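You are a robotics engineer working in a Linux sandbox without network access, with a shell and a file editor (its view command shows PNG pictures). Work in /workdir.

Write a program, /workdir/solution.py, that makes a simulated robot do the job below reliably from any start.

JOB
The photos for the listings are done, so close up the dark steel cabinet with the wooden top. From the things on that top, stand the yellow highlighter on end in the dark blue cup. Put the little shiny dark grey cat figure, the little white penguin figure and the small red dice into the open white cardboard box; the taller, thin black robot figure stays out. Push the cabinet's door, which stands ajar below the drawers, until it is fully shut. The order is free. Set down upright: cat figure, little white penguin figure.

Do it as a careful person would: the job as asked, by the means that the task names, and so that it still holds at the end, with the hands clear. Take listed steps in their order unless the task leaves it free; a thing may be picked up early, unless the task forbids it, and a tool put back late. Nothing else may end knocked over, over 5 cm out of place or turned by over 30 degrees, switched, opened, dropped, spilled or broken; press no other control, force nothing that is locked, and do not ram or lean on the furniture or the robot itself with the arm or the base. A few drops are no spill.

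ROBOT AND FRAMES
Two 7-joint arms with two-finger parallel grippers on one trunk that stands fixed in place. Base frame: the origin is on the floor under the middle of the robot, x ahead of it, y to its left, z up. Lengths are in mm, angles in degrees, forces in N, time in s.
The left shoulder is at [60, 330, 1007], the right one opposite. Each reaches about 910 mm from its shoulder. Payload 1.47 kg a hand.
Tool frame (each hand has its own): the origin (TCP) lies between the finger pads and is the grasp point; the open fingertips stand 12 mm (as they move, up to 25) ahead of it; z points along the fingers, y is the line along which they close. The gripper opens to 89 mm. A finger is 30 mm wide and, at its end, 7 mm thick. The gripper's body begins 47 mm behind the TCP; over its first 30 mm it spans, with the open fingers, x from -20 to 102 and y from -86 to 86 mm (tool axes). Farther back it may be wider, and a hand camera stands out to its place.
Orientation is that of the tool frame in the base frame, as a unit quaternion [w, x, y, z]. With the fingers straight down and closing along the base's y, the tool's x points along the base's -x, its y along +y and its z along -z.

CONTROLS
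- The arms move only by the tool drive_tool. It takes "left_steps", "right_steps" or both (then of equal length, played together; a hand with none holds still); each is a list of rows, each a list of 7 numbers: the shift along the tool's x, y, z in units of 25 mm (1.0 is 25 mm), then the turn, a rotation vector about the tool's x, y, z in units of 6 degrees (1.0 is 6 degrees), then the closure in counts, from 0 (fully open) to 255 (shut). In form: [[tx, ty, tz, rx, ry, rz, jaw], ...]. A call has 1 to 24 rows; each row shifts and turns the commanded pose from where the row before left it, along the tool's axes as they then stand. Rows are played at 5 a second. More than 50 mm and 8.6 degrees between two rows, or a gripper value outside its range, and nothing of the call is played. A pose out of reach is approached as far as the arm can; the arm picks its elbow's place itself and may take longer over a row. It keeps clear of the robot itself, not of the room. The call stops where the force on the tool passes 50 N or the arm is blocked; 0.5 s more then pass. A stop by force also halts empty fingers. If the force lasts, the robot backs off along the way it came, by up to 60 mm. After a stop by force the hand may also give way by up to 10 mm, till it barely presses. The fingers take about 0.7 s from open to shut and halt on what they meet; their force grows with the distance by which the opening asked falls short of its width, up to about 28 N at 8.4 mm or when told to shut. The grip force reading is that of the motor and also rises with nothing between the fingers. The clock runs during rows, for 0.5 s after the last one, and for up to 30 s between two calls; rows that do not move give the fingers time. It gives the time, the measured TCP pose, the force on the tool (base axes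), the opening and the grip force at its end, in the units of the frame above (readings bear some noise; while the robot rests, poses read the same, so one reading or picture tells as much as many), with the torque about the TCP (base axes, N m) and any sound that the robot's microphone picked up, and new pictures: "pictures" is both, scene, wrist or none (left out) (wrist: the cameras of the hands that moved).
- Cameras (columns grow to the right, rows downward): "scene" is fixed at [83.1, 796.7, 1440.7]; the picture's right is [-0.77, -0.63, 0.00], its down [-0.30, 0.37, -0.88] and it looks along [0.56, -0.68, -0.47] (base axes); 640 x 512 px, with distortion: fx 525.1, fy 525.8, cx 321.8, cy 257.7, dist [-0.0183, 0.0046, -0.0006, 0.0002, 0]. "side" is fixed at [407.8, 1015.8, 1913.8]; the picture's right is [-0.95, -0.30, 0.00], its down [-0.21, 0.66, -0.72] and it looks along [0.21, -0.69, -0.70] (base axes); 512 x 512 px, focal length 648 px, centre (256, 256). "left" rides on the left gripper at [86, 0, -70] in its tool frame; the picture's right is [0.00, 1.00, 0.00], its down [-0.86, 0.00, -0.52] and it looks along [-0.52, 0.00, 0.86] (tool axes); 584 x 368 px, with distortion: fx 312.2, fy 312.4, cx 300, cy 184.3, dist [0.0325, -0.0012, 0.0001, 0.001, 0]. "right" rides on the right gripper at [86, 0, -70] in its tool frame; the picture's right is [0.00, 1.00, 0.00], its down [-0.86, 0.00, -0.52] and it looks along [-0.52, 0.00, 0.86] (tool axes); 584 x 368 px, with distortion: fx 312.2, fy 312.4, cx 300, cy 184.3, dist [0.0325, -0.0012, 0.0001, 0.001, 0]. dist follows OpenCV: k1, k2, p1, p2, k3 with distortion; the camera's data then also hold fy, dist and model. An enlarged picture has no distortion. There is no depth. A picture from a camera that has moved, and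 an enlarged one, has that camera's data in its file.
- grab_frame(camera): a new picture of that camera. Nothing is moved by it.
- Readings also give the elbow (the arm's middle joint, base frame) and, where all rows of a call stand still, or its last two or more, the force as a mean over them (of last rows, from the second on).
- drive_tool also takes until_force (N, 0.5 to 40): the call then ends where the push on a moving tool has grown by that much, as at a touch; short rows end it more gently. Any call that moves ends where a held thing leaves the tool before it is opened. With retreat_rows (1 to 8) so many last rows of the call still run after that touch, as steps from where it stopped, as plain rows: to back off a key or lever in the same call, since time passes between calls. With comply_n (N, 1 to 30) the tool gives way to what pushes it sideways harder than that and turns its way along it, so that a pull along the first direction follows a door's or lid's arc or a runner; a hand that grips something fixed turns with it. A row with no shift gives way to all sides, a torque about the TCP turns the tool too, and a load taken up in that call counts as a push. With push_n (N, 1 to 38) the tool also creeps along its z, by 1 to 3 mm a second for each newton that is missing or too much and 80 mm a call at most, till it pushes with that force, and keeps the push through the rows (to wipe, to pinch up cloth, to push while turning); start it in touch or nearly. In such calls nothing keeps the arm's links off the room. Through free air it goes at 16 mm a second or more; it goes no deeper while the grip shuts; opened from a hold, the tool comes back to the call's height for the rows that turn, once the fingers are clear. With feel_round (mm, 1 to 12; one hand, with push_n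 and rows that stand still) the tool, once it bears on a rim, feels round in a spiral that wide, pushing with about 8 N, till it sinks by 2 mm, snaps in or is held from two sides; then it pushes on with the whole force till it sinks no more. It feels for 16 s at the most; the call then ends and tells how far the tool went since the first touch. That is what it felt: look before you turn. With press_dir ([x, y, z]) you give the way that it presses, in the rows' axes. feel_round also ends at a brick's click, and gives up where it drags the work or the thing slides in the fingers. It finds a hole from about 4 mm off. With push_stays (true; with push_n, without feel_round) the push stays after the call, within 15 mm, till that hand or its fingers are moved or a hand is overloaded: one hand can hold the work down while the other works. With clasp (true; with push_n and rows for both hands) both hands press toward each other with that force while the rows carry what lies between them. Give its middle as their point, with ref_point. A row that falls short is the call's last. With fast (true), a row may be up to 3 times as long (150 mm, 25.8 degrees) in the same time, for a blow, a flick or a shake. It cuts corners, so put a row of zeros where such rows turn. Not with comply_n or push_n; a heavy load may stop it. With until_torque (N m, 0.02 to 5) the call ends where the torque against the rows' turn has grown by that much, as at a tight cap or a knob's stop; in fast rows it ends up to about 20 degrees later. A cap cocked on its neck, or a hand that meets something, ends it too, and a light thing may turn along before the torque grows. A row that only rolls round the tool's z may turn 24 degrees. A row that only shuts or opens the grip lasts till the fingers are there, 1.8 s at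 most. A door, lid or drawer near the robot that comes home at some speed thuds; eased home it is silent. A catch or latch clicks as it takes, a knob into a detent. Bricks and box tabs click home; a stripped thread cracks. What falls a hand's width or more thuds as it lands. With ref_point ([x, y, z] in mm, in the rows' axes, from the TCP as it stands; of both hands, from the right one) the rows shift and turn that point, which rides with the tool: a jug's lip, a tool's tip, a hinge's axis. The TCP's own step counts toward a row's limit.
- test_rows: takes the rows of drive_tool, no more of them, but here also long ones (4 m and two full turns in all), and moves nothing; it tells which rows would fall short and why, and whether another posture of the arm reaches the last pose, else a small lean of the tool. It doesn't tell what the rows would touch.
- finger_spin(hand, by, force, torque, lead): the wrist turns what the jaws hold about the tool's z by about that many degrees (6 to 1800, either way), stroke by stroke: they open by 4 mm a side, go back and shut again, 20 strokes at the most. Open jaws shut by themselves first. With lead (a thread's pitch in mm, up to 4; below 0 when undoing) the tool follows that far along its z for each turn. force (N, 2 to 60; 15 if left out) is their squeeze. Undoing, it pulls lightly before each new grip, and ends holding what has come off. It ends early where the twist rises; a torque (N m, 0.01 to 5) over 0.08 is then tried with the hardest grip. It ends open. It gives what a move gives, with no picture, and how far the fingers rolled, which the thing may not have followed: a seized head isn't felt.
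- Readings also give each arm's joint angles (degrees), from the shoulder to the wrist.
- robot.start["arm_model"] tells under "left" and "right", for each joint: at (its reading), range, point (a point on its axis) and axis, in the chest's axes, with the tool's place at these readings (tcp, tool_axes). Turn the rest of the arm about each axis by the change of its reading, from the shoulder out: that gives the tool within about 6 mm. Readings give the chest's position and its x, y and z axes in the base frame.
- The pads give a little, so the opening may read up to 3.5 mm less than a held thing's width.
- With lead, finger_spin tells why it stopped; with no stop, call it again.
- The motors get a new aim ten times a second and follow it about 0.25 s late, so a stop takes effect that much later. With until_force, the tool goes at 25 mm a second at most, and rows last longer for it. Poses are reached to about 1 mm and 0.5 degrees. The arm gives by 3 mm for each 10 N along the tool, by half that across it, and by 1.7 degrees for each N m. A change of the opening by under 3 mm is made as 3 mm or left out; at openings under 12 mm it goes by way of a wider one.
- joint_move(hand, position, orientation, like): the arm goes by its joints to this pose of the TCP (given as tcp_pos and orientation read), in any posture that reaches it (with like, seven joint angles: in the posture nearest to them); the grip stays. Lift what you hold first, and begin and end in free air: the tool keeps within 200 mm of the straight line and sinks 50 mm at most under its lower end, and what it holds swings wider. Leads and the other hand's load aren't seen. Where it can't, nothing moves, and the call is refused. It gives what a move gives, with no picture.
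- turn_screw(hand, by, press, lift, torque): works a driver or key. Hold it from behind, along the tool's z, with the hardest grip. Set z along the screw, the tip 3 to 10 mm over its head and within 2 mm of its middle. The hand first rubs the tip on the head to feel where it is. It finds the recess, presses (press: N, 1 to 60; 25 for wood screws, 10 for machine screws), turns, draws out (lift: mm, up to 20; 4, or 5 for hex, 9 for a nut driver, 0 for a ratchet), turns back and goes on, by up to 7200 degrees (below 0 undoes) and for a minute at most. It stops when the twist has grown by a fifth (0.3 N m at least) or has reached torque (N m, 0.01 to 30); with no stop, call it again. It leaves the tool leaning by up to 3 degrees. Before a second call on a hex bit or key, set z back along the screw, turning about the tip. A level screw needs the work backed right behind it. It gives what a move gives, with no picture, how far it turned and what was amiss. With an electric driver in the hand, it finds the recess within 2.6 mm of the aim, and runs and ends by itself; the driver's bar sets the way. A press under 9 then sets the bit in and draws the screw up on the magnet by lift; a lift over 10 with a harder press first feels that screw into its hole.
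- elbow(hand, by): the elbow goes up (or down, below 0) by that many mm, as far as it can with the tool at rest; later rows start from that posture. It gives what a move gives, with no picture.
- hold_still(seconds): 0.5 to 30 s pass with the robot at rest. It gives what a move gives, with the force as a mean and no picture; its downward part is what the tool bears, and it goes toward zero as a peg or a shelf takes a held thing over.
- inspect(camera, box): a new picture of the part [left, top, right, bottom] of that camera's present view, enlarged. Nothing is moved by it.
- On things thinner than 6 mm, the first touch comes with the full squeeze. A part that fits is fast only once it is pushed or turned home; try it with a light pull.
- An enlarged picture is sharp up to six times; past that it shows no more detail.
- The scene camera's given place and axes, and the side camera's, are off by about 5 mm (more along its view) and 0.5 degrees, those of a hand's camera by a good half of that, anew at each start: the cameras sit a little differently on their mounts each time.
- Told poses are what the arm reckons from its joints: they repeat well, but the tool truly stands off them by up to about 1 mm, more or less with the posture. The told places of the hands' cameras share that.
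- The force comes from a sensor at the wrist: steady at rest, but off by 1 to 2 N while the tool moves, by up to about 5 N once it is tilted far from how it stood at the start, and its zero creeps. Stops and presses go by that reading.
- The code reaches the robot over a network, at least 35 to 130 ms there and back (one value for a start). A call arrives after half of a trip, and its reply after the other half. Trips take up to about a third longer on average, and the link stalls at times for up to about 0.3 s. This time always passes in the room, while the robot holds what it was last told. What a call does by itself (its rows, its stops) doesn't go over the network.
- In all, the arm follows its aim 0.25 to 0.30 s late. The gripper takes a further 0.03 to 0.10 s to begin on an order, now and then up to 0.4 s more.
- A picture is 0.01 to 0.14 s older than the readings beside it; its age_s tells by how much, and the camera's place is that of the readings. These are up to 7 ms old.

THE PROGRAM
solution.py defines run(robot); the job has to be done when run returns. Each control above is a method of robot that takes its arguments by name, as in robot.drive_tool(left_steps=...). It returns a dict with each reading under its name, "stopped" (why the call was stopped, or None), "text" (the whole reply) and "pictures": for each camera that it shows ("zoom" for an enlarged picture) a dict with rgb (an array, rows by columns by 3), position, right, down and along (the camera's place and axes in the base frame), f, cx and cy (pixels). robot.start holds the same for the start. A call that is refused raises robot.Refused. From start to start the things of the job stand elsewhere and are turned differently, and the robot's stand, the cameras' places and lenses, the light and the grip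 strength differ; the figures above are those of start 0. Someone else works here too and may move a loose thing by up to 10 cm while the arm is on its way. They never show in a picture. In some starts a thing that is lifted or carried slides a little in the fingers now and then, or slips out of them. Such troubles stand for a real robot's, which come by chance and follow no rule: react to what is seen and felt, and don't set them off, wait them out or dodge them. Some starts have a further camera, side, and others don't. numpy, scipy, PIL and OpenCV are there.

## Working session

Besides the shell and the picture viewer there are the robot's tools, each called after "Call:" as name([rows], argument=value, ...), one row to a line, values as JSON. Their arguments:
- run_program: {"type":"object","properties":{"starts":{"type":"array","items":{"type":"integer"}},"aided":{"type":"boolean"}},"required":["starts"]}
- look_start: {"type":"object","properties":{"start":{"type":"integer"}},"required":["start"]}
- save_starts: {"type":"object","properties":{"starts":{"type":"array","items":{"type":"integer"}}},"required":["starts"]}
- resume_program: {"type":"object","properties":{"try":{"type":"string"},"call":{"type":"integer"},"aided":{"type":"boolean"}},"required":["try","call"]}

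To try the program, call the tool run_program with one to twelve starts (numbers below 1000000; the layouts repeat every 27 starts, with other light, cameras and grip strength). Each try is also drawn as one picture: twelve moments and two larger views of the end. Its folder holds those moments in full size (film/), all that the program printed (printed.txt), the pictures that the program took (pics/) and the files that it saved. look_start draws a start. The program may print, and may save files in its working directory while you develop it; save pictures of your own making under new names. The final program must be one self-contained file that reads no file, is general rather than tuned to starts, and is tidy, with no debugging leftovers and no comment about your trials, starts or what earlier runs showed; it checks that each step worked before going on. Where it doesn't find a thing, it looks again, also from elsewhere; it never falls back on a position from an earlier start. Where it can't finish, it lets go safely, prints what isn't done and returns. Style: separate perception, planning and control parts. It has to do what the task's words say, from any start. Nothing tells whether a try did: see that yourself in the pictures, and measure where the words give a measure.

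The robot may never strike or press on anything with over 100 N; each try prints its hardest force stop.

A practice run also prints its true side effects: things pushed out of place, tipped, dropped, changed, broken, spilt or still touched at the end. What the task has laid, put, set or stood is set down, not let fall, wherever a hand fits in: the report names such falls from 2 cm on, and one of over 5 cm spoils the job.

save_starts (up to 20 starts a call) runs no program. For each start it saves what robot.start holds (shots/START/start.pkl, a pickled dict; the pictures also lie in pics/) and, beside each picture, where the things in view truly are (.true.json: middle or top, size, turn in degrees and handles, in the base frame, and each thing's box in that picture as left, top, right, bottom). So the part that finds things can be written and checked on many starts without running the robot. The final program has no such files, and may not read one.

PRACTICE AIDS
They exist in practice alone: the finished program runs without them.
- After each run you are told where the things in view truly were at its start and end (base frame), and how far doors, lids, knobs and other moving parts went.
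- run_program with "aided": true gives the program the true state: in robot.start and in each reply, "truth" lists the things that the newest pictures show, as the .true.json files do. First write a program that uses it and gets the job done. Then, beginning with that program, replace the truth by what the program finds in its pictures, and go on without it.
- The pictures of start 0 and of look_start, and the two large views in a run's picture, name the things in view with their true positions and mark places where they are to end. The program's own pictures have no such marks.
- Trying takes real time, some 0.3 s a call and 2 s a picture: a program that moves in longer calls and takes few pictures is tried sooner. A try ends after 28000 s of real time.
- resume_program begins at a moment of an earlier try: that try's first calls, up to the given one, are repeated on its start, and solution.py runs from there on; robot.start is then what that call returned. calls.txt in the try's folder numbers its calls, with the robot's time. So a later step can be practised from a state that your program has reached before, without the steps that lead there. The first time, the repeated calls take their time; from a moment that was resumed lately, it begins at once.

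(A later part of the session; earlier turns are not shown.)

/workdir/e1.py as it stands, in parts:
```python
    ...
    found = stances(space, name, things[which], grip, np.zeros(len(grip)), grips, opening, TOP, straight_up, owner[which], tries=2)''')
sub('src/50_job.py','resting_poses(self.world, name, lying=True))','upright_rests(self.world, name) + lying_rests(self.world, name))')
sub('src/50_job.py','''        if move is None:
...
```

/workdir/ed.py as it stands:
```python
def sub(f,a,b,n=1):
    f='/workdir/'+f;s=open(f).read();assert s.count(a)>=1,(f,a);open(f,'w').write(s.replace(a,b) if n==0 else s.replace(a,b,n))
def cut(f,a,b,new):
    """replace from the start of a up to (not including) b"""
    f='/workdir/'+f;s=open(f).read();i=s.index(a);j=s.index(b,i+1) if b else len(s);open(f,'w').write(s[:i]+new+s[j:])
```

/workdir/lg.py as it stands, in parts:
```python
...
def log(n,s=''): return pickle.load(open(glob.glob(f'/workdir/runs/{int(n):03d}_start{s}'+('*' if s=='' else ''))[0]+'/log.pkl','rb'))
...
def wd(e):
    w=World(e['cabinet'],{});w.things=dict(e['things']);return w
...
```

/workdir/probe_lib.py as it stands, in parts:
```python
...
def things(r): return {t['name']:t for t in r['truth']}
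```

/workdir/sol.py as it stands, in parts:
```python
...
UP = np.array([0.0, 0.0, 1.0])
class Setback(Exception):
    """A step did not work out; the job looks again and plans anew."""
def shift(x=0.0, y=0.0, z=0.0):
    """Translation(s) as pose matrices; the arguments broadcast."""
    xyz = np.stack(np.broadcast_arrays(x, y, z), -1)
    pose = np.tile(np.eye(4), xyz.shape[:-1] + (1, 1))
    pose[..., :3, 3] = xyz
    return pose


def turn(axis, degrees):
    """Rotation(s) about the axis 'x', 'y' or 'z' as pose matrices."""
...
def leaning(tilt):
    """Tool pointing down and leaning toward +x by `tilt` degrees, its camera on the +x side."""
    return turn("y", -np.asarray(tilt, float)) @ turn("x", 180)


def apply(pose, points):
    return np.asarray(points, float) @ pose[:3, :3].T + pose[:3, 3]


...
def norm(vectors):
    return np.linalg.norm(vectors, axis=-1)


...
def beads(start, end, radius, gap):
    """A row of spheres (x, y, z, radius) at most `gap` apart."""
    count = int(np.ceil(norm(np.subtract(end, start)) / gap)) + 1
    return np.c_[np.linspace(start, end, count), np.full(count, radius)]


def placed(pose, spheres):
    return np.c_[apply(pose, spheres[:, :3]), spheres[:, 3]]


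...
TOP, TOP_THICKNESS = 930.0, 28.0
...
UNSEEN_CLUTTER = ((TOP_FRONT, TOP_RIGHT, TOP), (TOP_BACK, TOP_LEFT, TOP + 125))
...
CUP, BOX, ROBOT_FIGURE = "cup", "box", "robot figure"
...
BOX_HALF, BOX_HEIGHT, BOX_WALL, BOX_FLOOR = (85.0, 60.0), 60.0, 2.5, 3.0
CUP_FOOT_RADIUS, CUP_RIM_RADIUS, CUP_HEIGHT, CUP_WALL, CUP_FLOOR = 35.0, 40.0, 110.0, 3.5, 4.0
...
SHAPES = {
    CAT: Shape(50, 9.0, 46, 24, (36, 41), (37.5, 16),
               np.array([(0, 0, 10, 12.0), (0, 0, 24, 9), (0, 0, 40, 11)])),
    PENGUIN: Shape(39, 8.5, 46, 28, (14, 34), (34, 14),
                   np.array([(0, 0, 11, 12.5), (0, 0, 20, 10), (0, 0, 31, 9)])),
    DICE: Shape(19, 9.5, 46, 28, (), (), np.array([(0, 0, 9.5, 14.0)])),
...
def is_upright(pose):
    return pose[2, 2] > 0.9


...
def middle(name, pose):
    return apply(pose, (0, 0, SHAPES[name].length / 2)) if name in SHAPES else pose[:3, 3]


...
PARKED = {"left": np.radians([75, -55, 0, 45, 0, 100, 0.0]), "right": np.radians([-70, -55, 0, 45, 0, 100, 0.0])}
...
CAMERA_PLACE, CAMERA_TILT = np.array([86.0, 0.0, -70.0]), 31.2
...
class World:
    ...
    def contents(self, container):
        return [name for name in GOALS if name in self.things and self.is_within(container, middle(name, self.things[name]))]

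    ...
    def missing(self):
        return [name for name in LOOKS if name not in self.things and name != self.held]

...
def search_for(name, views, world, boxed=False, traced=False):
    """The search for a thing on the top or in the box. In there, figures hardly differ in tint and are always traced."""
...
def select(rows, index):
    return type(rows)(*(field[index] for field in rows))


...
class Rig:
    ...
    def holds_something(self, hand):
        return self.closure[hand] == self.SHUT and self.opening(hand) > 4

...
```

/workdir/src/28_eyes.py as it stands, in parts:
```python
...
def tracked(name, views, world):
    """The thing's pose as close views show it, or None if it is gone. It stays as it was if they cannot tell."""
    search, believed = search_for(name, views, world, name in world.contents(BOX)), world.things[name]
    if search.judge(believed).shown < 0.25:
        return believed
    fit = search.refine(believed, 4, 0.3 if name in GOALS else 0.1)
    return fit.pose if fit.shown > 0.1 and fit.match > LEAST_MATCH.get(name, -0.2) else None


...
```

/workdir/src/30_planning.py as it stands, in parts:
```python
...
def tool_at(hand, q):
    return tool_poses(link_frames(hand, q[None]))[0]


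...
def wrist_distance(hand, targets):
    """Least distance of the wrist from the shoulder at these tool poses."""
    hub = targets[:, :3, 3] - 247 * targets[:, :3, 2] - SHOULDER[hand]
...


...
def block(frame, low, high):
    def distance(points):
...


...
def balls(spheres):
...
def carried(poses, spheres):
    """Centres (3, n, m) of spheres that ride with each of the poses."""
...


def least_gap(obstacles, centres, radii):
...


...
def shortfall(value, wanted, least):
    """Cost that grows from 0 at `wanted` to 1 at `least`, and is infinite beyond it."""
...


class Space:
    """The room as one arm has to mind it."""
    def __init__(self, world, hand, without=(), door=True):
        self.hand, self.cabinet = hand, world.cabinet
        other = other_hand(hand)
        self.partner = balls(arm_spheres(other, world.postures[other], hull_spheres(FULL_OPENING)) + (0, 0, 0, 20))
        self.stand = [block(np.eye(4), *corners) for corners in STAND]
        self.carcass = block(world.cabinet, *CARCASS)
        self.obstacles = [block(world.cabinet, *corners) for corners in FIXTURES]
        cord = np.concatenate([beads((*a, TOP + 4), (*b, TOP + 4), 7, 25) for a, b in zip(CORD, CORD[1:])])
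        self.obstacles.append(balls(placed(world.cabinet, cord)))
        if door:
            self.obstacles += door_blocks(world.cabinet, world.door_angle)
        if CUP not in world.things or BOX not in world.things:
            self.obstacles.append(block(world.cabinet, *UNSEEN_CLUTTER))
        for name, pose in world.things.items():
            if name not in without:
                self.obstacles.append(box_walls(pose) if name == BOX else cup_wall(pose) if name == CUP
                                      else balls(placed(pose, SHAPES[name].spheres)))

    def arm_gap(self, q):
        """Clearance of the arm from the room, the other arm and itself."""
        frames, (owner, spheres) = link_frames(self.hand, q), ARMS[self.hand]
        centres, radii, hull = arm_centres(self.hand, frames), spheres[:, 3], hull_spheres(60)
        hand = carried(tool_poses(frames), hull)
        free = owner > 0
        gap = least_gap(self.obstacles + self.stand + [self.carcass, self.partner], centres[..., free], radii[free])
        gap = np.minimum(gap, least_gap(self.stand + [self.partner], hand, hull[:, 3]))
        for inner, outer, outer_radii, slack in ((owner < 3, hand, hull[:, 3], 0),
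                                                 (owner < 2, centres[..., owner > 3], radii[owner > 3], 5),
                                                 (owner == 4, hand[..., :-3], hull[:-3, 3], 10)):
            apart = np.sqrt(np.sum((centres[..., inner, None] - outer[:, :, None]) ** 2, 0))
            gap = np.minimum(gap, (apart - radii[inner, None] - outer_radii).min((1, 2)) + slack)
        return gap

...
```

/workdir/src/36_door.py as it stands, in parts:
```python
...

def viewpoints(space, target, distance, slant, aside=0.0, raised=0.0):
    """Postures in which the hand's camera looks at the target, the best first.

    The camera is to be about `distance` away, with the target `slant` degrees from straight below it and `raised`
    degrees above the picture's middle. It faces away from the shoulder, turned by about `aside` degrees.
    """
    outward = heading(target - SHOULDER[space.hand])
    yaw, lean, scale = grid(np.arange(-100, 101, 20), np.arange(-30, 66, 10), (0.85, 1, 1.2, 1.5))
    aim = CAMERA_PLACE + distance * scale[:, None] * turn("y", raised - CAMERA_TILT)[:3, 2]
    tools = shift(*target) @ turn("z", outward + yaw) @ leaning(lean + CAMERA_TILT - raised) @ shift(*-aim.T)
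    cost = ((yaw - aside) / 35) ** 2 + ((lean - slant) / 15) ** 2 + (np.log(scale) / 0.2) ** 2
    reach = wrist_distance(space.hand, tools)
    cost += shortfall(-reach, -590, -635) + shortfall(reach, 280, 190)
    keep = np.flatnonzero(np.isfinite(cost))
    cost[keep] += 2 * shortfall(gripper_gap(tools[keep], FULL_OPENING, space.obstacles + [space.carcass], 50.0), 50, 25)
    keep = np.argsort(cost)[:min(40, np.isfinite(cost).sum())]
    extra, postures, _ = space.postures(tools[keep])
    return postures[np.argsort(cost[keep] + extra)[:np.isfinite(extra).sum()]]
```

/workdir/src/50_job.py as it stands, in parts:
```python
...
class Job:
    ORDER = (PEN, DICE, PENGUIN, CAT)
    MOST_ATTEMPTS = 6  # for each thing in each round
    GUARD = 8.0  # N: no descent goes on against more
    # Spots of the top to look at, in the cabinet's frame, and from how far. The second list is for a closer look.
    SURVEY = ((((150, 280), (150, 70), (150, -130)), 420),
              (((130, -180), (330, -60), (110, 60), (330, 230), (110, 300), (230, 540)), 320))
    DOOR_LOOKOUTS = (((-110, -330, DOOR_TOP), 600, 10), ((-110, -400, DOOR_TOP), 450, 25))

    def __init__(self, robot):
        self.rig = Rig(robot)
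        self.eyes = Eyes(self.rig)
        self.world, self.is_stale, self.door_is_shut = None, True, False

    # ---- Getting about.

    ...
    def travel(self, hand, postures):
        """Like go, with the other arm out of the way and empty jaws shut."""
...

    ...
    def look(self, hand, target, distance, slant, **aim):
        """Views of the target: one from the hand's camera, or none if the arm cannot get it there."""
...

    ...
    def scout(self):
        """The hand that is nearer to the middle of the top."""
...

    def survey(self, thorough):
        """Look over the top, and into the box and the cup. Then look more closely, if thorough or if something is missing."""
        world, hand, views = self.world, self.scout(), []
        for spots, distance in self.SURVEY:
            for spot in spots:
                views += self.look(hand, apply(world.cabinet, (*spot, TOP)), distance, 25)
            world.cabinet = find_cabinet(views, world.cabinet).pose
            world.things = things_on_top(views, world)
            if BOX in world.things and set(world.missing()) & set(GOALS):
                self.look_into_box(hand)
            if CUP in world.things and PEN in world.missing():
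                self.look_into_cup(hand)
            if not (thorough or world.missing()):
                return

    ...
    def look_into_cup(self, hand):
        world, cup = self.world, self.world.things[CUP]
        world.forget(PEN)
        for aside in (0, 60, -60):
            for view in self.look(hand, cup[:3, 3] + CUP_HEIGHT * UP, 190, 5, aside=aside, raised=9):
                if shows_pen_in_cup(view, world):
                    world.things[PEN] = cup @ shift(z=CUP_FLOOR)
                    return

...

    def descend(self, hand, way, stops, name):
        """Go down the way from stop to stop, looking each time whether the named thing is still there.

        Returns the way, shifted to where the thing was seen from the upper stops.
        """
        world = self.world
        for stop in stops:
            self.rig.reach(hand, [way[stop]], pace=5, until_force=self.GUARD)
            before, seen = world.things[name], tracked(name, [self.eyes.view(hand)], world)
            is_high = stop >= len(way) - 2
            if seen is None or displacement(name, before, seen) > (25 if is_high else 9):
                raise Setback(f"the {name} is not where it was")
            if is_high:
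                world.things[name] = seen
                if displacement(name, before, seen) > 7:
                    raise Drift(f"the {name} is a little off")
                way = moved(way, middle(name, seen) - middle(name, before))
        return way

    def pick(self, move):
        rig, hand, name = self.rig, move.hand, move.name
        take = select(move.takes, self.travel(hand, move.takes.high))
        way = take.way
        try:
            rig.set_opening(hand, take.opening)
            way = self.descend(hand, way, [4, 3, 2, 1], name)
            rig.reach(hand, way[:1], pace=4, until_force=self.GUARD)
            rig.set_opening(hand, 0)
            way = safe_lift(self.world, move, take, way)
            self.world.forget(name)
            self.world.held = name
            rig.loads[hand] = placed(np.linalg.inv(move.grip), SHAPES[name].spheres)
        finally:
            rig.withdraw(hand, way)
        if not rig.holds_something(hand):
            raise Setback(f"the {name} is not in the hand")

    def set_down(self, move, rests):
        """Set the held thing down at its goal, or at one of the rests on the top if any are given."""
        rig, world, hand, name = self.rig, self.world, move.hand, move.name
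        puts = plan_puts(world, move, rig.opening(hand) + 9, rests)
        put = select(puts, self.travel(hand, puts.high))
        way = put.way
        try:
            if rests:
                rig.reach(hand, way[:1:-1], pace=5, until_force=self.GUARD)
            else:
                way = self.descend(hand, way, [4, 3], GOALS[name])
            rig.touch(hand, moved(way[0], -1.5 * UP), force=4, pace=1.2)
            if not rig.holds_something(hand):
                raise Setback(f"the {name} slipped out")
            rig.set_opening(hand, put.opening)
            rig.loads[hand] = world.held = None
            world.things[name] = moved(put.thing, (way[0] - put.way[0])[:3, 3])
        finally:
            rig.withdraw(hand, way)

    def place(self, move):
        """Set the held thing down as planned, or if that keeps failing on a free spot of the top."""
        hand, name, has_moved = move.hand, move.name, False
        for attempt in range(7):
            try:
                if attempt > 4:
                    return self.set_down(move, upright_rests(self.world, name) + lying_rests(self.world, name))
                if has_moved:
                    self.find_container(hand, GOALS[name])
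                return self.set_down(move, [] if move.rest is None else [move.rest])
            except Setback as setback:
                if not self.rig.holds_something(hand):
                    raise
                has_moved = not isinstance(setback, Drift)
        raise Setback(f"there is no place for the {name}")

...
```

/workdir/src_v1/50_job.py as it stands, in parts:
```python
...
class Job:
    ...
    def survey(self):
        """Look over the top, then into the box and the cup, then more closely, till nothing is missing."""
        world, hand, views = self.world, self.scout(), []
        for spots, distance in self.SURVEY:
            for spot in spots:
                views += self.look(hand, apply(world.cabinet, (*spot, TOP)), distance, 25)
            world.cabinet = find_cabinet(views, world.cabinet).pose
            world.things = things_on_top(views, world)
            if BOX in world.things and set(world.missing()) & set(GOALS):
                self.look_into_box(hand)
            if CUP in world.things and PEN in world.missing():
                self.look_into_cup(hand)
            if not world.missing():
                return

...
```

```bash
cd /workdir && python3 - <<'E'
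from ed import *
sub('src/28_eyes.py','''    search, believed = search_for(name, views, world, name in world.contents(BOX)), world.things[name]
''','''    believed = world.things[name]
    search = search_for(name, views, world, name in world.contents(BOX), traced=not is_upright(believed))
''')
# grip checks
sub('src/50_job.py','''    def descend(self,''','''    def check_grip(self, move):
        if not self.rig.holds_something(move.hand):
            raise Setback(f"the {move.name} is not in the hand")

    def descend(self,''')
sub('src/50_job.py','''        if not rig.holds_something(hand):
            raise Setback(f"the {name} is not in the hand")
''','''        self.check_grip(move)
''')
sub('src/50_job.py','''            if not rig.holds_something(hand):
                raise Setback(f"the {name} slipped out")
''','''            self.check_grip(move)
''')
sub('src/50_job.py','''        put = select(puts, self.travel(hand, puts.high))
        way = put.way
''','''        put = select(puts, self.travel(hand, puts.high))
        self.check_grip(move)
        way = put.way
''')
sub('src/50_job.py','''                if not self.rig.holds_something(hand):
                    raise
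''','''                self.check_grip(move)
''')
sub('src/50_job.py','''        for aside in (0, 60, -60):
            for view in self.look(hand, cup[:3, 3] + CUP_HEIGHT * UP, 190, 5, aside=aside, raised=9):''','''        for slant, aside in ((5, 0), (28, 60), (28, -60), (20, 0)):
            for view in self.look(hand, cup[:3, 3] + CUP_HEIGHT * UP, 190, slant, aside=aside, raised=9):''')
# survey stages
cut('src/50_job.py',"    # Spots of the top to look at","    DOOR_LOOKOUTS","")
cut('src/50_job.py',"    def survey(self","            world.cabinet = find_cabinet",'''    def survey(self, thorough):
        """Look over the top and into the box and the cup, ever more closely, till nothing is missing."""
        world, hand, views = self.world, self.scout(), []
        for spots, distance, slant in survey_stages(world, thorough):
            for spot in spots:
                views += self.look(hand, spot, distance, slant)
''')
sub('src/50_job.py',"            if not (thorough or world.missing()):","            if not world.missing():")
sub('src/36_door.py',"def viewpoints(",'''def survey_stages(world, thorough):
    """Spots of the top to look at, with the distance and slant of the view: from afar, closely, and around what hides things."""
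    wide = np.array([(150, 280, TOP), (150, 70, TOP), (150, -130, TOP)])
    close = np.array([(130, -180, TOP), (330, -60, TOP), (110, 60, TOP), (330, 230, TOP), (110, 300, TOP), (230, 540, TOP)])
    if not thorough:
        yield apply(world.cabinet, wide), 420, 25
    yield apply(world.cabinet, close), 320, 25
    sides = np.array([(1, 0, 0), (0, 1, 0), (-1, 0, 0), (0, -1, 0)])
    for name, size in ((CUP, CUP_RIM_RADIUS), (BOX, np.array([*BOX_HALF, 0]))):
        if name in world.things:
            yield apply(world.things[name], sides * (size + 15)), 280, 10


def viewpoints(''')
sub('src/36_door.py','''    The camera is to be about `distance` away, with the target `slant` degrees from straight below it and `raised`
    degrees above the picture's middle. It faces away from the shoulder, turned by about `aside` degrees.
''','''    The camera is to be about `distance` away, with the target `slant` degrees from straight below it and `raised`
    degrees above the picture's middle. It faces away from the shoulder, turned by about `aside` degrees.
    The box and the cup should not stand in the line of sight.
''')
sub('src/36_door.py','''    reach = wrist_distance(space.hand, tools)
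    cost += shortfall(-reach, -590, -635) + shortfall(reach, 280, 190)
''','''    sight = carried(shift(*target) @ turn("z", outward + yaw) @ leaning(lean), beads((0, 0, -40), (0, 0, -150), 0, 5))
    cost += np.interp(least_gap(space.containers, sight, np.zeros(1)), (3, 20), (12, 0))
    reach = wrist_distance(space.hand, tools)
    cost += shortfall(-reach, -590, -635) + shortfall(reach, 280, 190)
''')
cut('src/30_planning.py',"        for name, pose in world.things.items():\n            if name not in without:","    def arm_gap",'''        self.containers = [walls(world.things[name]) for name, walls in ((BOX, box_walls), (CUP, cup_wall)) if name in world.things]
        self.obstacles += self.containers
        self.obstacles += [balls(placed(pose, SHAPES[name].spheres)) for name, pose in world.things.items()
                           if name in SHAPES and name not in without]

''')
sub('src/30_planning.py',"        if CUP not in world.things or BOX not in world.things:\n            self.obstacles.append(block(world.cabinet, *UNSEEN_CLUTTER))\n","")
sub('src/30_planning.py',"        self.obstacles += self.containers\n","        self.obstacles += self.containers if len(self.containers) == 2 else [block(world.cabinet, *UNSEEN_CLUTTER)]\n")
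E
grep -n "without=" src/*.py | cut -c1-150; python3 build.py lib; cat > t58.py <<'E'
from lg import *
L=log('020','82');e=[e for e in L['views'] if e['tag']=='survey'][-1];w=wd(e);w.postures=dict(PARKED)
def show(t,*a,**k):
    q=viewpoints(Space(w,'left'),t,*a,**k)
    if not len(q): print('none');return
    c=apply(tool_at('left',q[0]),CAMERA_PLACE)-t;print(t,'cam',c,f'slant {np.degrees(np.arctan2(norm(c[:2]),c[2])):.0f}')
print(w.things[CUP][:3,3])
for spots,d,s in list(survey_stages(w,True))[1:]:
    for t in spots: show(t,d,s)
t=np.array([637,144,939.]);show(t,200,12,aside=-50,raised=9);show(t,200,35,aside=50,raised=9)
for a in (-50,50): show(w.things[BOX][:3,3],250,22,aside=a,raised=9)
for s,a in ((5, 0), (28, 60), (28, -60), (20, 0)): show(w.things[CUP][:3,3]+110*UP,190,s,aside=a,raised=9)
E
python3 t58.py
```

```text
src/30_planning.py:196:    def __init__(self, world, hand, without=(), door=True):
src/34_grasps.py:26:    return [Space(world.with_idle_arm_parked(hand), hand, without=(name,)) for hand in HANDS]
src/34_grasps.py:189:    room = least_gap(Space(world, HANDS[0], without=(name,)).obstacles, spots.T[..., None], np.zeros(1))
src/34_grasps.py:281:    space, spheres = Space(world, move.hand, without=(move.name,)), SHAPES[move.name].spheres
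[593.5 149.  930. ]
[646.4 164.1 930. ] cam [ 46.8 -13.2 275.7] slant 10
[578.4 201.9 930. ] cam [-47.2  11.7 275.7] slant 10
[540.6 133.9 930. ] cam [-45.   18.4 275.7] slant 10
[608.6  96.1 930. ] cam [-91.7 -27.9 263.1] slant 20
[1044.7  196.9  930. ] cam [-178.4   24.1  214.5] slant 40
[944.6 271.8 930. ] cam [-87.6  38.6 263.1] slant 20
[844.7 196.6 930. ] cam [-47.9   8.1 275.7] slant 10
[944.8 121.8 930. ] cam [-95.1 -11.3 263.1] slant 20
[637. 144. 939.] cam [ 64.8 -50.4 225.5] slant 20
[637. 144. 939.] cam [-119.9   -4.5  207.8] slant 30
[944.7 196.8 930. ] cam [-109.8   59.8  216.5] slant 30
[944.7 196.8 930. ] cam [-83.8 -17.  234.9] slant 20
[ 593.5  149.  1040. ] cam [-31.2  10.6 187. ] slant 10
[ 593.5  149.  1040. ] cam [-71.4 -62.6 164.5] slant 30
[ 593.5  149.  1040. ] cam [-18.6  93.2 164.5] slant 30
[ 593.5  149.  1040. ] cam [-61.5  20.9 178.5] slant 20
```

```bash
cd /workdir && wc -l src/* && cat build.py && cat src/10_models* src/20_world*
```

```text
   286 src/10_models.py
    46 src/20_world.py
   126 src/24_views.py
   206 src/26_finding.py
   115 src/28_eyes.py
   257 src/30_planning.py
    97 src/32_paths.py
   336 src/34_grasps.py
   132 src/36_door.py
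   117 src/40_control.py
   320 src/50_job.py
  2038 total
import sys,glob
mode=sys.argv[1] if len(sys.argv)>1 else ''
s=''.join(open(f).read() for f in sorted(glob.glob('/workdir/src/*.py')))
open('/workdir/sol.py','w').write(s)
if mode=='lib': sys.exit()
for m in sys.argv[1:]:
    if m.startswith('res:'):   # res:run:start:call  -> belief of the first view after that call (or the last before)
        import lg
        _,n,st,c=m.split(':');L=lg.log(n,st);e=([e for e in L['views'] if e['call']>int(c)] or L['views'][-1:])[0]
        s+=f"\nSTATE.update(cabinet={e['cabinet'].tolist()}, things={ {k:v.tolist() for k,v in e['things'].items()} })\n"
    elif '=' in m: s+='\n'+m+'\n'
    else: s+=open(f'/workdir/x_{m}.py').read()
open('/workdir/solution.py','w').write(s)
"""Clear the cabinet's top into the cup and the box, and push the cabinet's door shut.

Parts: models (sizes of the furniture, the things and the robot), perception (pictures to poses),
planning (grasps, set-downs and free paths), control (robot calls) and the job itself.
Lengths are in mm, poses are 4x4 matrices in the base frame, joint angles are in radians.
"""
from collections import namedtuple
from copy import copy
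from itertools import islice, product

import cv2
import numpy as np
from scipy.optimize import minimize
from scipy.sparse.csgraph import dijkstra
from scipy.spatial.transform import Rotation

# ======================================================================================
# MODELS
# ======================================================================================

HANDS = ("left", "right")
UP = np.array([0.0, 0.0, 1.0])


class Setback(Exception):
    """A step did not work out; the job looks again and plans anew."""


def shift(x=0.0, y=0.0, z=0.0):
    """Translation(s) as pose matrices; the arguments broadcast."""
    xyz = np.stack(np.broadcast_arrays(x, y, z), -1)
    pose = np.tile(np.eye(4), xyz.shape[:-1] + (1, 1))
    pose[..., :3, 3] = xyz
    return pose


def turn(axis, degrees):
    """Rotation(s) about the axis 'x', 'y' or 'z' as pose matrices."""
    angle = np.radians(degrees)
    i, j = {"x": (1, 2), "y": (2, 0), "z": (0, 1)}[axis]
    pose = np.tile(np.eye(4), np.shape(angle) + (1, 1))
    pose[..., i, i] = pose[..., j, j] = np.cos(angle)
    pose[..., j, i], pose[..., i, j] = np.sin(angle), -np.sin(angle)
    return pose


def leaning(tilt):
    """Tool pointing down and leaning toward +x by `tilt` degrees, its camera on the +x side."""
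    return turn("y", -np.asarray(tilt, float)) @ turn("x", 180)


def apply(pose, points):
    return np.asarray(points, float) @ pose[:3, :3].T + pose[:3, 3]


def moved(pose, offset):
    pose = pose.copy()
    pose[..., :3, 3] += offset
    return pose


def heading(vector):
    return np.degrees(np.arctan2(vector[..., 1], vector[..., 0]))


def norm(vectors):
    return np.linalg.norm(vectors, axis=-1)


def grid(*axes):
    """All combinations of the axes' values, one flat array per axis."""
    return [a.ravel() for a in np.meshgrid(*axes, indexing="ij")]


def beads(start, end, radius, gap):
    """A row of spheres (x, y, z, radius) at most `gap` apart."""
    count = int(np.ceil(norm(np.subtract(end, start)) / gap)) + 1
    return np.c_[np.linspace(start, end, count), np.full(count, radius)]


def placed(pose, spheres):
    return np.c_[apply(pose, spheres[:, :3]), spheres[:, 3]]


def cuboid(low, high, step=np.inf):
    """Points that span a block: its corners, and more in between if they would lie over `step` apart."""
    return np.c_[tuple(grid(*(np.linspace(a, b, 2 + int((b - a) / step)) for a, b in zip(low, high))))]


def lathe(*rings, sides=12):
    """Points that span a round body about z, from its (height, radius) rings."""
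    angles = np.linspace(0, 2 * np.pi, sides, endpoint=False)
    return np.concatenate([np.c_[radius * np.cos(angles), radius * np.sin(angles), np.full(sides, z)] for z, radius in rings])


# ---- Furniture, in the cabinet's frame: origin under the door's hinge, x inward, y to the left.
TOP, TOP_THICKNESS = 930.0, 28.0
TOP_FRONT, TOP_BACK, TOP_RIGHT, TOP_LEFT = -3.0, 455.0, -305.0, 695.0
DOOR_WIDTH, DOOR_THICKNESS, DOOR_BOTTOM, DOOR_TOP = 627.0, 20.0, 165.0, 600.0
CARCASS = ((-5, -1300, 0), (TOP_BACK, 700, TOP))
DRAWER_HANDLES = ((-38, -325, 640), (0, -105, 850))
FIXTURES = (
    DRAWER_HANDLES,
    ((-66, -1000, 920), (TOP_BACK, TOP_RIGHT + 2, 1610)),   # light tent
    ((TOP_BACK, -1500, 0), (600, 1500, 2500)),              # wall
    ((412, -65, TOP), (TOP_BACK, 25, 1105)),                # socket, plug and hanging cord
    ((-38, 200, 640), (0, 445, 850)),                       # drawer handles of the left neighbour
    ((-38, 35, 300), (0, 75, 490)),                         # its door handle
    ((-150, -1300, 600), (0, -630, 900)),                   # open drawers of the right neighbour
    ((-900, -1500, 0), (0, -700, 720)),                     # boxes on the floor
)
UNSEEN_CLUTTER = ((TOP_FRONT, TOP_RIGHT, TOP), (TOP_BACK, TOP_LEFT, TOP + 125))
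CORD = ((445, -28), (405, -45), (365, -78), (335, -118), (316, -160), (325, -198), (341, -235), (346, -275), (341, -303))
SURFACE = cuboid((TOP_FRONT, TOP_RIGHT, TOP), (TOP_BACK, TOP_LEFT, TOP), 50)
FRONT_EDGE = cuboid((TOP_FRONT, TOP_RIGHT, TOP - TOP_THICKNESS), (TOP_FRONT, TOP_LEFT, TOP), 50)
WALL = cuboid((TOP_BACK, TOP_RIGHT, TOP), (TOP_BACK, TOP_LEFT, TOP + 300), 100)
WIRING = [np.r_[cuboid((*a, TOP), (*a, TOP + 8)), cuboid((*b, TOP), (*b, TOP + 8))] for a, b in zip(CORD, CORD[1:])]
WIRING += [cuboid((425, -65, 1015), (TOP_BACK, 25, 1105)), cuboid((430, -35, TOP), (450, -10, 1015))]

# ---- Things. Their frames have z along their axis and the origin at their foot.
CAT, PENGUIN, DICE, PEN = "cat figure", "penguin figure", "dice", "highlighter"
CUP, BOX, ROBOT_FIGURE = "cup", "box", "robot figure"
FIGURES = (CAT, PENGUIN)
GOALS = {PEN: CUP, DICE: BOX, PENGUIN: BOX, CAT: BOX}
BOX_HALF, BOX_HEIGHT, BOX_WALL, BOX_FLOOR = (85.0, 60.0), 60.0, 2.5, 3.0
CUP_FOOT_RADIUS, CUP_RIM_RADIUS, CUP_HEIGHT, CUP_WALL, CUP_FLOOR = 35.0, 40.0, 110.0, 3.5, 4.0
PEN_CAP = 29.5

# Length along the axis, height of the axis when lying, jaw opening to take it and to let it go, heights on
# the axis where it is pinched when standing and when lying, and spheres that stand in for it as an obstacle.
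Shape = namedtuple("Shape", "length lying_height take_opening release_opening standing_holds lying_holds spheres")
SHAPES = {
    CAT: Shape(50, 9.0, 46, 24, (36, 41), (37.5, 16),
               np.array([(0, 0, 10, 12.0), (0, 0, 24, 9), (0, 0, 40, 11)])),
    PENGUIN: Shape(39, 8.5, 46, 28, (14, 34), (34, 14),
                   np.array([(0, 0, 11, 12.5), (0, 0, 20, 10), (0, 0, 31, 9)])),
    DICE: Shape(19, 9.5, 46, 28, (), (), np.array([(0, 0, 9.5, 14.0)])),
    PEN: Shape(99, 7.5, 42, 26, (), (78, 62, 46, 14),
               np.r_[beads((0, 0, 9), (0, 0, 24), 12, 8), beads((0, 0, 34), (0, 0, 92), 7.5, 8)]),
    ROBOT_FIGURE: Shape(75, 8.0, 0, 0, (), (), beads((0, 0, 12), (0, 0, 62), 19, 17)),
}


# How things look: convex parts by the tint that they show. The first tint is the most telling one.
BOX_RIM = cuboid((-BOX_HALF[0], -BOX_HALF[1], BOX_HEIGHT), (*BOX_HALF, BOX_HEIGHT))
BOX_CORNERS = np.array([(1, 1, 0), (1, -1, 0), (-1, -1, 0), (-1, 1, 0)]) * (*np.subtract(BOX_HALF, BOX_WALL), 0) + BOX_FLOOR * UP
BOX_CREASES = [np.array([corner, end]) for corner, neighbour in zip(BOX_CORNERS, np.roll(BOX_CORNERS, 1, 0))
               for end in (neighbour, corner + BOX_HEIGHT * UP)]
CUP_RIM = lathe((CUP_HEIGHT, CUP_RIM_RADIUS), sides=24)
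LOOKS = {
    CAT: {"speck": [lathe((0, 10), (3, 10)), lathe((3, 5), (8, 8), (13, 9.3), (18, 8), (22, 4.5)), lathe((22, 5.5), (33, 4.5)),
                    lathe((33, 4), (36, 6.6), (41, 6.8), (49, 3.5))]},
    PENGUIN: {"speck": [lathe((0, 6.5), (7, 10), (13, 11), (21, 9.5), (26, 5)), lathe((26, 5), (30, 7.5), (35, 7.2), (39, 3))]},
    DICE: {"red": [cuboid((-9.2, -9.2, 0), (9.2, 9.2, 18.8))]},
    PEN: {"yellow": [lathe((PEN_CAP, 7.8), (100, 7.8))], "speck": [lathe((-1, 8.5), (PEN_CAP, 8.5))]},
    ROBOT_FIGURE: {"speck": [cuboid((-6, -10, 0), (6, 10, 35)), cuboid((-6, -15, 35), (6, 15, 62)), lathe((62, 6), (75, 6))]},
    CUP: {"blue": [CUP_RIM], "plain": [np.r_[CUP_RIM, lathe((0, CUP_FOOT_RADIUS), sides=24)]]},
    BOX: {"plain": [np.r_[BOX_RIM, BOX_RIM * (1, 1, 0)]],
          "ridge": [np.r_[side, side - BOX_WALL * np.sign(side) * (1, 1, 0)]
                    for side in (BOX_RIM[BOX_RIM[:, axis] * sign > 0] for axis, sign in product((0, 1), (1, -1)))]},
}
FIGURE_LIGHT = {CAT: 0.0, PENGUIN: 0.45}  # logarithm of their brightness beside the wood's


def is_upright(pose):
    return pose[2, 2] > 0.9


def lying_pose(name, x, y, direction, floor=TOP):
    """Pose of a thing that lies with its middle at (x, y) and its top end toward `direction`."""
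    shape = SHAPES[name]
    return shift(x, y, floor + shape.lying_height) @ turn("z", direction) @ turn("y", 90) @ shift(z=-shape.length / 2)


def middle(name, pose):
    return apply(pose, (0, 0, SHAPES[name].length / 2)) if name in SHAPES else pose[:3, 3]


def displacement(name, before, after):
    """How far the thing's corners or ends have moved between two poses."""
    marks = BOX_RIM if name == BOX else np.outer((0, SHAPES[name].length if name in SHAPES else 0), UP)
    return norm(apply(before, marks)[:, None] - apply(after, marks)).min(1).max()


# ---- Robot: stand, joint chain (modified DH: twist sign, length, offset) and link shapes.
STAND = (((-135, -465, 690), (175, 465, 740)), ((-100, -100, 0), (100, 100, 690)), ((-140, -35, 740), (-70, 35, 1900)))
SHOULDER = {"left": np.array([60.0, 330.0, 1007.0]), "right": np.array([60.0, -330.0, 1007.0])}
CHAIN = ((0, 0, 0), (-1, 0, 0), (1, 0, 293), (1, 52.5, 0), (1, 77.5, 342.5), (1, 0, 0), (-1, 76, 97))
FLANGE_TO_TCP, MOST_WRIST_DISTANCE = 149.8, 643.0
JOINT_LOW = np.radians([-168, -60, -168, 25, -168, -70, -168])
JOINT_HIGH = np.radians([168, 108, 168, 145, 168, 160, 168])
READING_SIGN = {"left": np.array([-1, 1, -1, -1, -1, 1, -1]), "right": np.array([1, 1, 1, -1, 1, 1, 1])}
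READING_ZERO = np.array([0, 0, 0, 180.0, 0, 0, 0])
LINKS = (  # link, capsule ends and radius for the right arm; the left arm is its mirror image
    (0, (0, 0, -200), (0, 0, 0), 50), (0, (0, 0, 0), (0, 80, 0), 50),
    (1, (0, 0, 80), (0, -60, 80), 50), (1, (0, -60, 80), (0, -150, 0), 50),
    (2, (0, 0, -140), (20, 0, -10), 50), (2, (52.5, 0, 0), (52.5, -78, 0), 47),
    (3, (0, 0, 78), (77.5, -80, 74), 47), (3, (77.5, -80, 74), (77.5, -90, 0), 48),
    (4, (0, 0, -230), (0, 0, -150), 43), (4, (0, 0, -150), (0, 52, -60), 39), (4, (0, 52, -60), (0, 52, 0), 41),
    (5, (0, 0, -30), (0, 0, 30), 42), (5, (0, 0, 0), (76, 0, 0), 42),
)
PARKED = {"left": np.radians([75, -55, 0, 45, 0, 100, 0.0]), "right": np.radians([-70, -55, 0, 45, 0, 100, 0.0])}
PAD_HALF_WIDTH, PAD_LENGTH, PAD_THICKNESS, FULL_OPENING = 16.0, 40.0, 7.0, 89.0
CAMERA_PLACE, CAMERA_TILT = np.array([86.0, 0.0, -70.0]), 31.2


def other_hand(hand):
    return HANDS[1 - HANDS.index(hand)]


def link_spheres(hand):
    """The link that carries each sphere of the arm, and the spheres in their links' frames."""
    rows = [(link, beads(a, b, radius, 40)) for link, a, b, radius in LINKS]
    owner = np.concatenate([np.full(len(s), link) for link, s in rows])
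    spheres = np.concatenate([s for _, s in rows])
    if hand == "left":
        spheres[np.arange(len(owner)), np.where(owner % 2, 2, 1)] *= -1
    return owner, spheres


ARMS = {hand: link_spheres(hand) for hand in HANDS}


def fingertip(opening):
    """How far the fingertips stand ahead of the TCP."""
    return 25.3 - 55 + np.sqrt(55 ** 2 - (opening / 2 - 9) ** 2)


def finger_looks(opening):
    """Convex parts that make up the fingers' outline: pads and backs."""
    tip, half = fingertip(opening), opening / 2 + 1.6 * (opening > 1)
    finger = [cuboid((-13.9, half - 0.5, tip - 30), (13.9, half + 5.95, tip - 0.5)),
              cuboid((-5, half + 2, tip - 30), (5, half + 13.35, tip - 9))]
    return finger + [part * (1, -1, 1) for part in finger]


def both_fingers(spheres):
    return np.r_[spheres, spheres * (1, -1, 1, 1)]


def pad_spheres(opening):
    tip, y = fingertip(opening), opening / 2 + PAD_THICKNESS / 2
    rows = [beads((x, y, tip - 3.5), (x, y, tip - PAD_LENGTH + 3.5), 3.5, 6) for x in np.linspace(-12.5, 12.5, 5)]
    return both_fingers(np.concatenate(rows))


def closing_spheres(opening):
    """Spheres that fill the room which the pads sweep as they shut."""
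    tip, y = fingertip(opening), opening / 2 - 5
    return np.concatenate([beads((x, -y, tip - z), (x, y, tip - z), 5, 8) for x, z in product((-10, 10), (5, 20))])


def housing_spheres(opening):
    """Close-fitting spheres for all of the gripper but its pads."""
    tip, half = fingertip(opening), opening / 2
    joint = np.array([0, half + 11, tip - 45])
    corner = (0, np.interp(opening, (0, 19, 54, 89), (47, 55, 69, 80)), np.interp(opening, (0, 19, 54, 89), (-42, -44, -53, -65)))
    finger = [beads((x, half + 9.5, tip - 13), (x, half + 9.5, tip - 40), 4.5, 7) for x in (-4, 4)]
    finger += [beads(joint + (x, 0, 0), (x, 22, -52), 6, 8) for x in (-9, 0, 9)]
    finger += [beads(joint, corner, 7.5, 8), beads(corner, (0, 45, -78), 7.5, 9)]
    body = []
    for z, back, front in ((-56, -11, 20), (-69, -13, 21), (-83, -15, 22), (-98, -18, 23)):
        outline = [(back, -42, z), (back, 42, z), (front, 42, z), (front, -42, z)]
        body += [beads(a, b, 10, 14)[1:] for a, b in zip(outline, outline[1:] + outline[:1])]
    body += [beads((4, -28, -56), (4, 28, -56), 10, 14), beads((0, -20, -122), (0, 20, -122), 35, 14)]
    body += [beads((0, 0, -155), (0, 0, -250), 41, 24), [(0, 42, -160, 13)]]
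    body += [beads((x, -13, z), (x, 13, z), 5, 9) for x, z in product((-51, -38), (-85, -99, -114))]
    body += [beads((35, 0, -120), (83, 0, -90), 7, 9), [(90.5, 0, -82, 20)]]
    return np.concatenate([both_fingers(np.concatenate(finger))] + body)


def gripper_spheres(opening):
    return np.r_[pad_spheres(opening), housing_spheres(opening)]


def hull_spheres(opening):
    """A few generous spheres that enclose the whole gripper."""
    tip, half = fingertip(opening), opening / 2
    finger = [(x, half + 5, tip - z, 14) for x, z in product((-8, 8), (9, 26))]
    finger += [(0, half + 11, tip - 48, 22), (0, 44 + 0.3 * opening, -45 - 0.2 * opening, 21),
               (4, 32, -72, 36), (2, 22, -115, 41)]
    body = [(4, 0, -72, 36), (-42, 0, -99, 29), (60, 0, -105, 20), (90.5, 0, -82, 22),
            (0, 5, -160, 50), (0, 0, -205, 45), (0, 0, -250, 44)]
    return np.r_[both_fingers(np.array(finger)), body]


class World:
    """What the robot believes: the cabinet's frame, the door's angle, the resting things' poses, its own postures."""

    def __init__(self, cabinet, postures):
        self.cabinet, self.door_angle, self.things, self.postures = cabinet, 0.0, {}, postures
        self.held = None

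    def on_top(self, point):
        x, y, _ = apply(np.linalg.inv(self.cabinet), point)
        return TOP_FRONT < x < TOP_BACK and TOP_RIGHT < y < TOP_LEFT

    def is_within(self, container, points):
        """Whether the points lie over the floor of the box or the cup."""
        if container not in self.things:
            return np.zeros(np.shape(points)[:-1], bool)
        local = apply(np.linalg.inv(self.things[container]), points)[..., :2]
        return np.all(np.abs(local) < BOX_HALF, -1) if container == BOX else norm(local) < CUP_RIM_RADIUS

    def contents(self, container):
        return [name for name in GOALS if name in self.things and self.is_within(container, middle(name, self.things[name]))]

    def floor_under(self, name):
        return TOP + BOX_FLOOR * (name in self.contents(BOX))

    def is_stowed(self, name):
        return name in self.contents(GOALS[name]) and (name not in FIGURES or is_upright(self.things[name]))

    def missing(self):
        return [name for name in LOOKS if name not in self.things and name != self.held]

    def forget(self, name):
        """Give up the belief in a thing's place, and in that of all it holds."""
        for gone in [name] + (self.contents(name) if name in (BOX, CUP) else []):
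            self.things.pop(gone, None)

    def with_things(self, things):
        world = copy(self)
        world.things = dict(things)
        return world

    def with_idle_arm_parked(self, busy):
        world = copy(self)
        world.postures = {hand: q if hand == busy else PARKED[hand] for hand, q in self.postures.items()}
        return world
```

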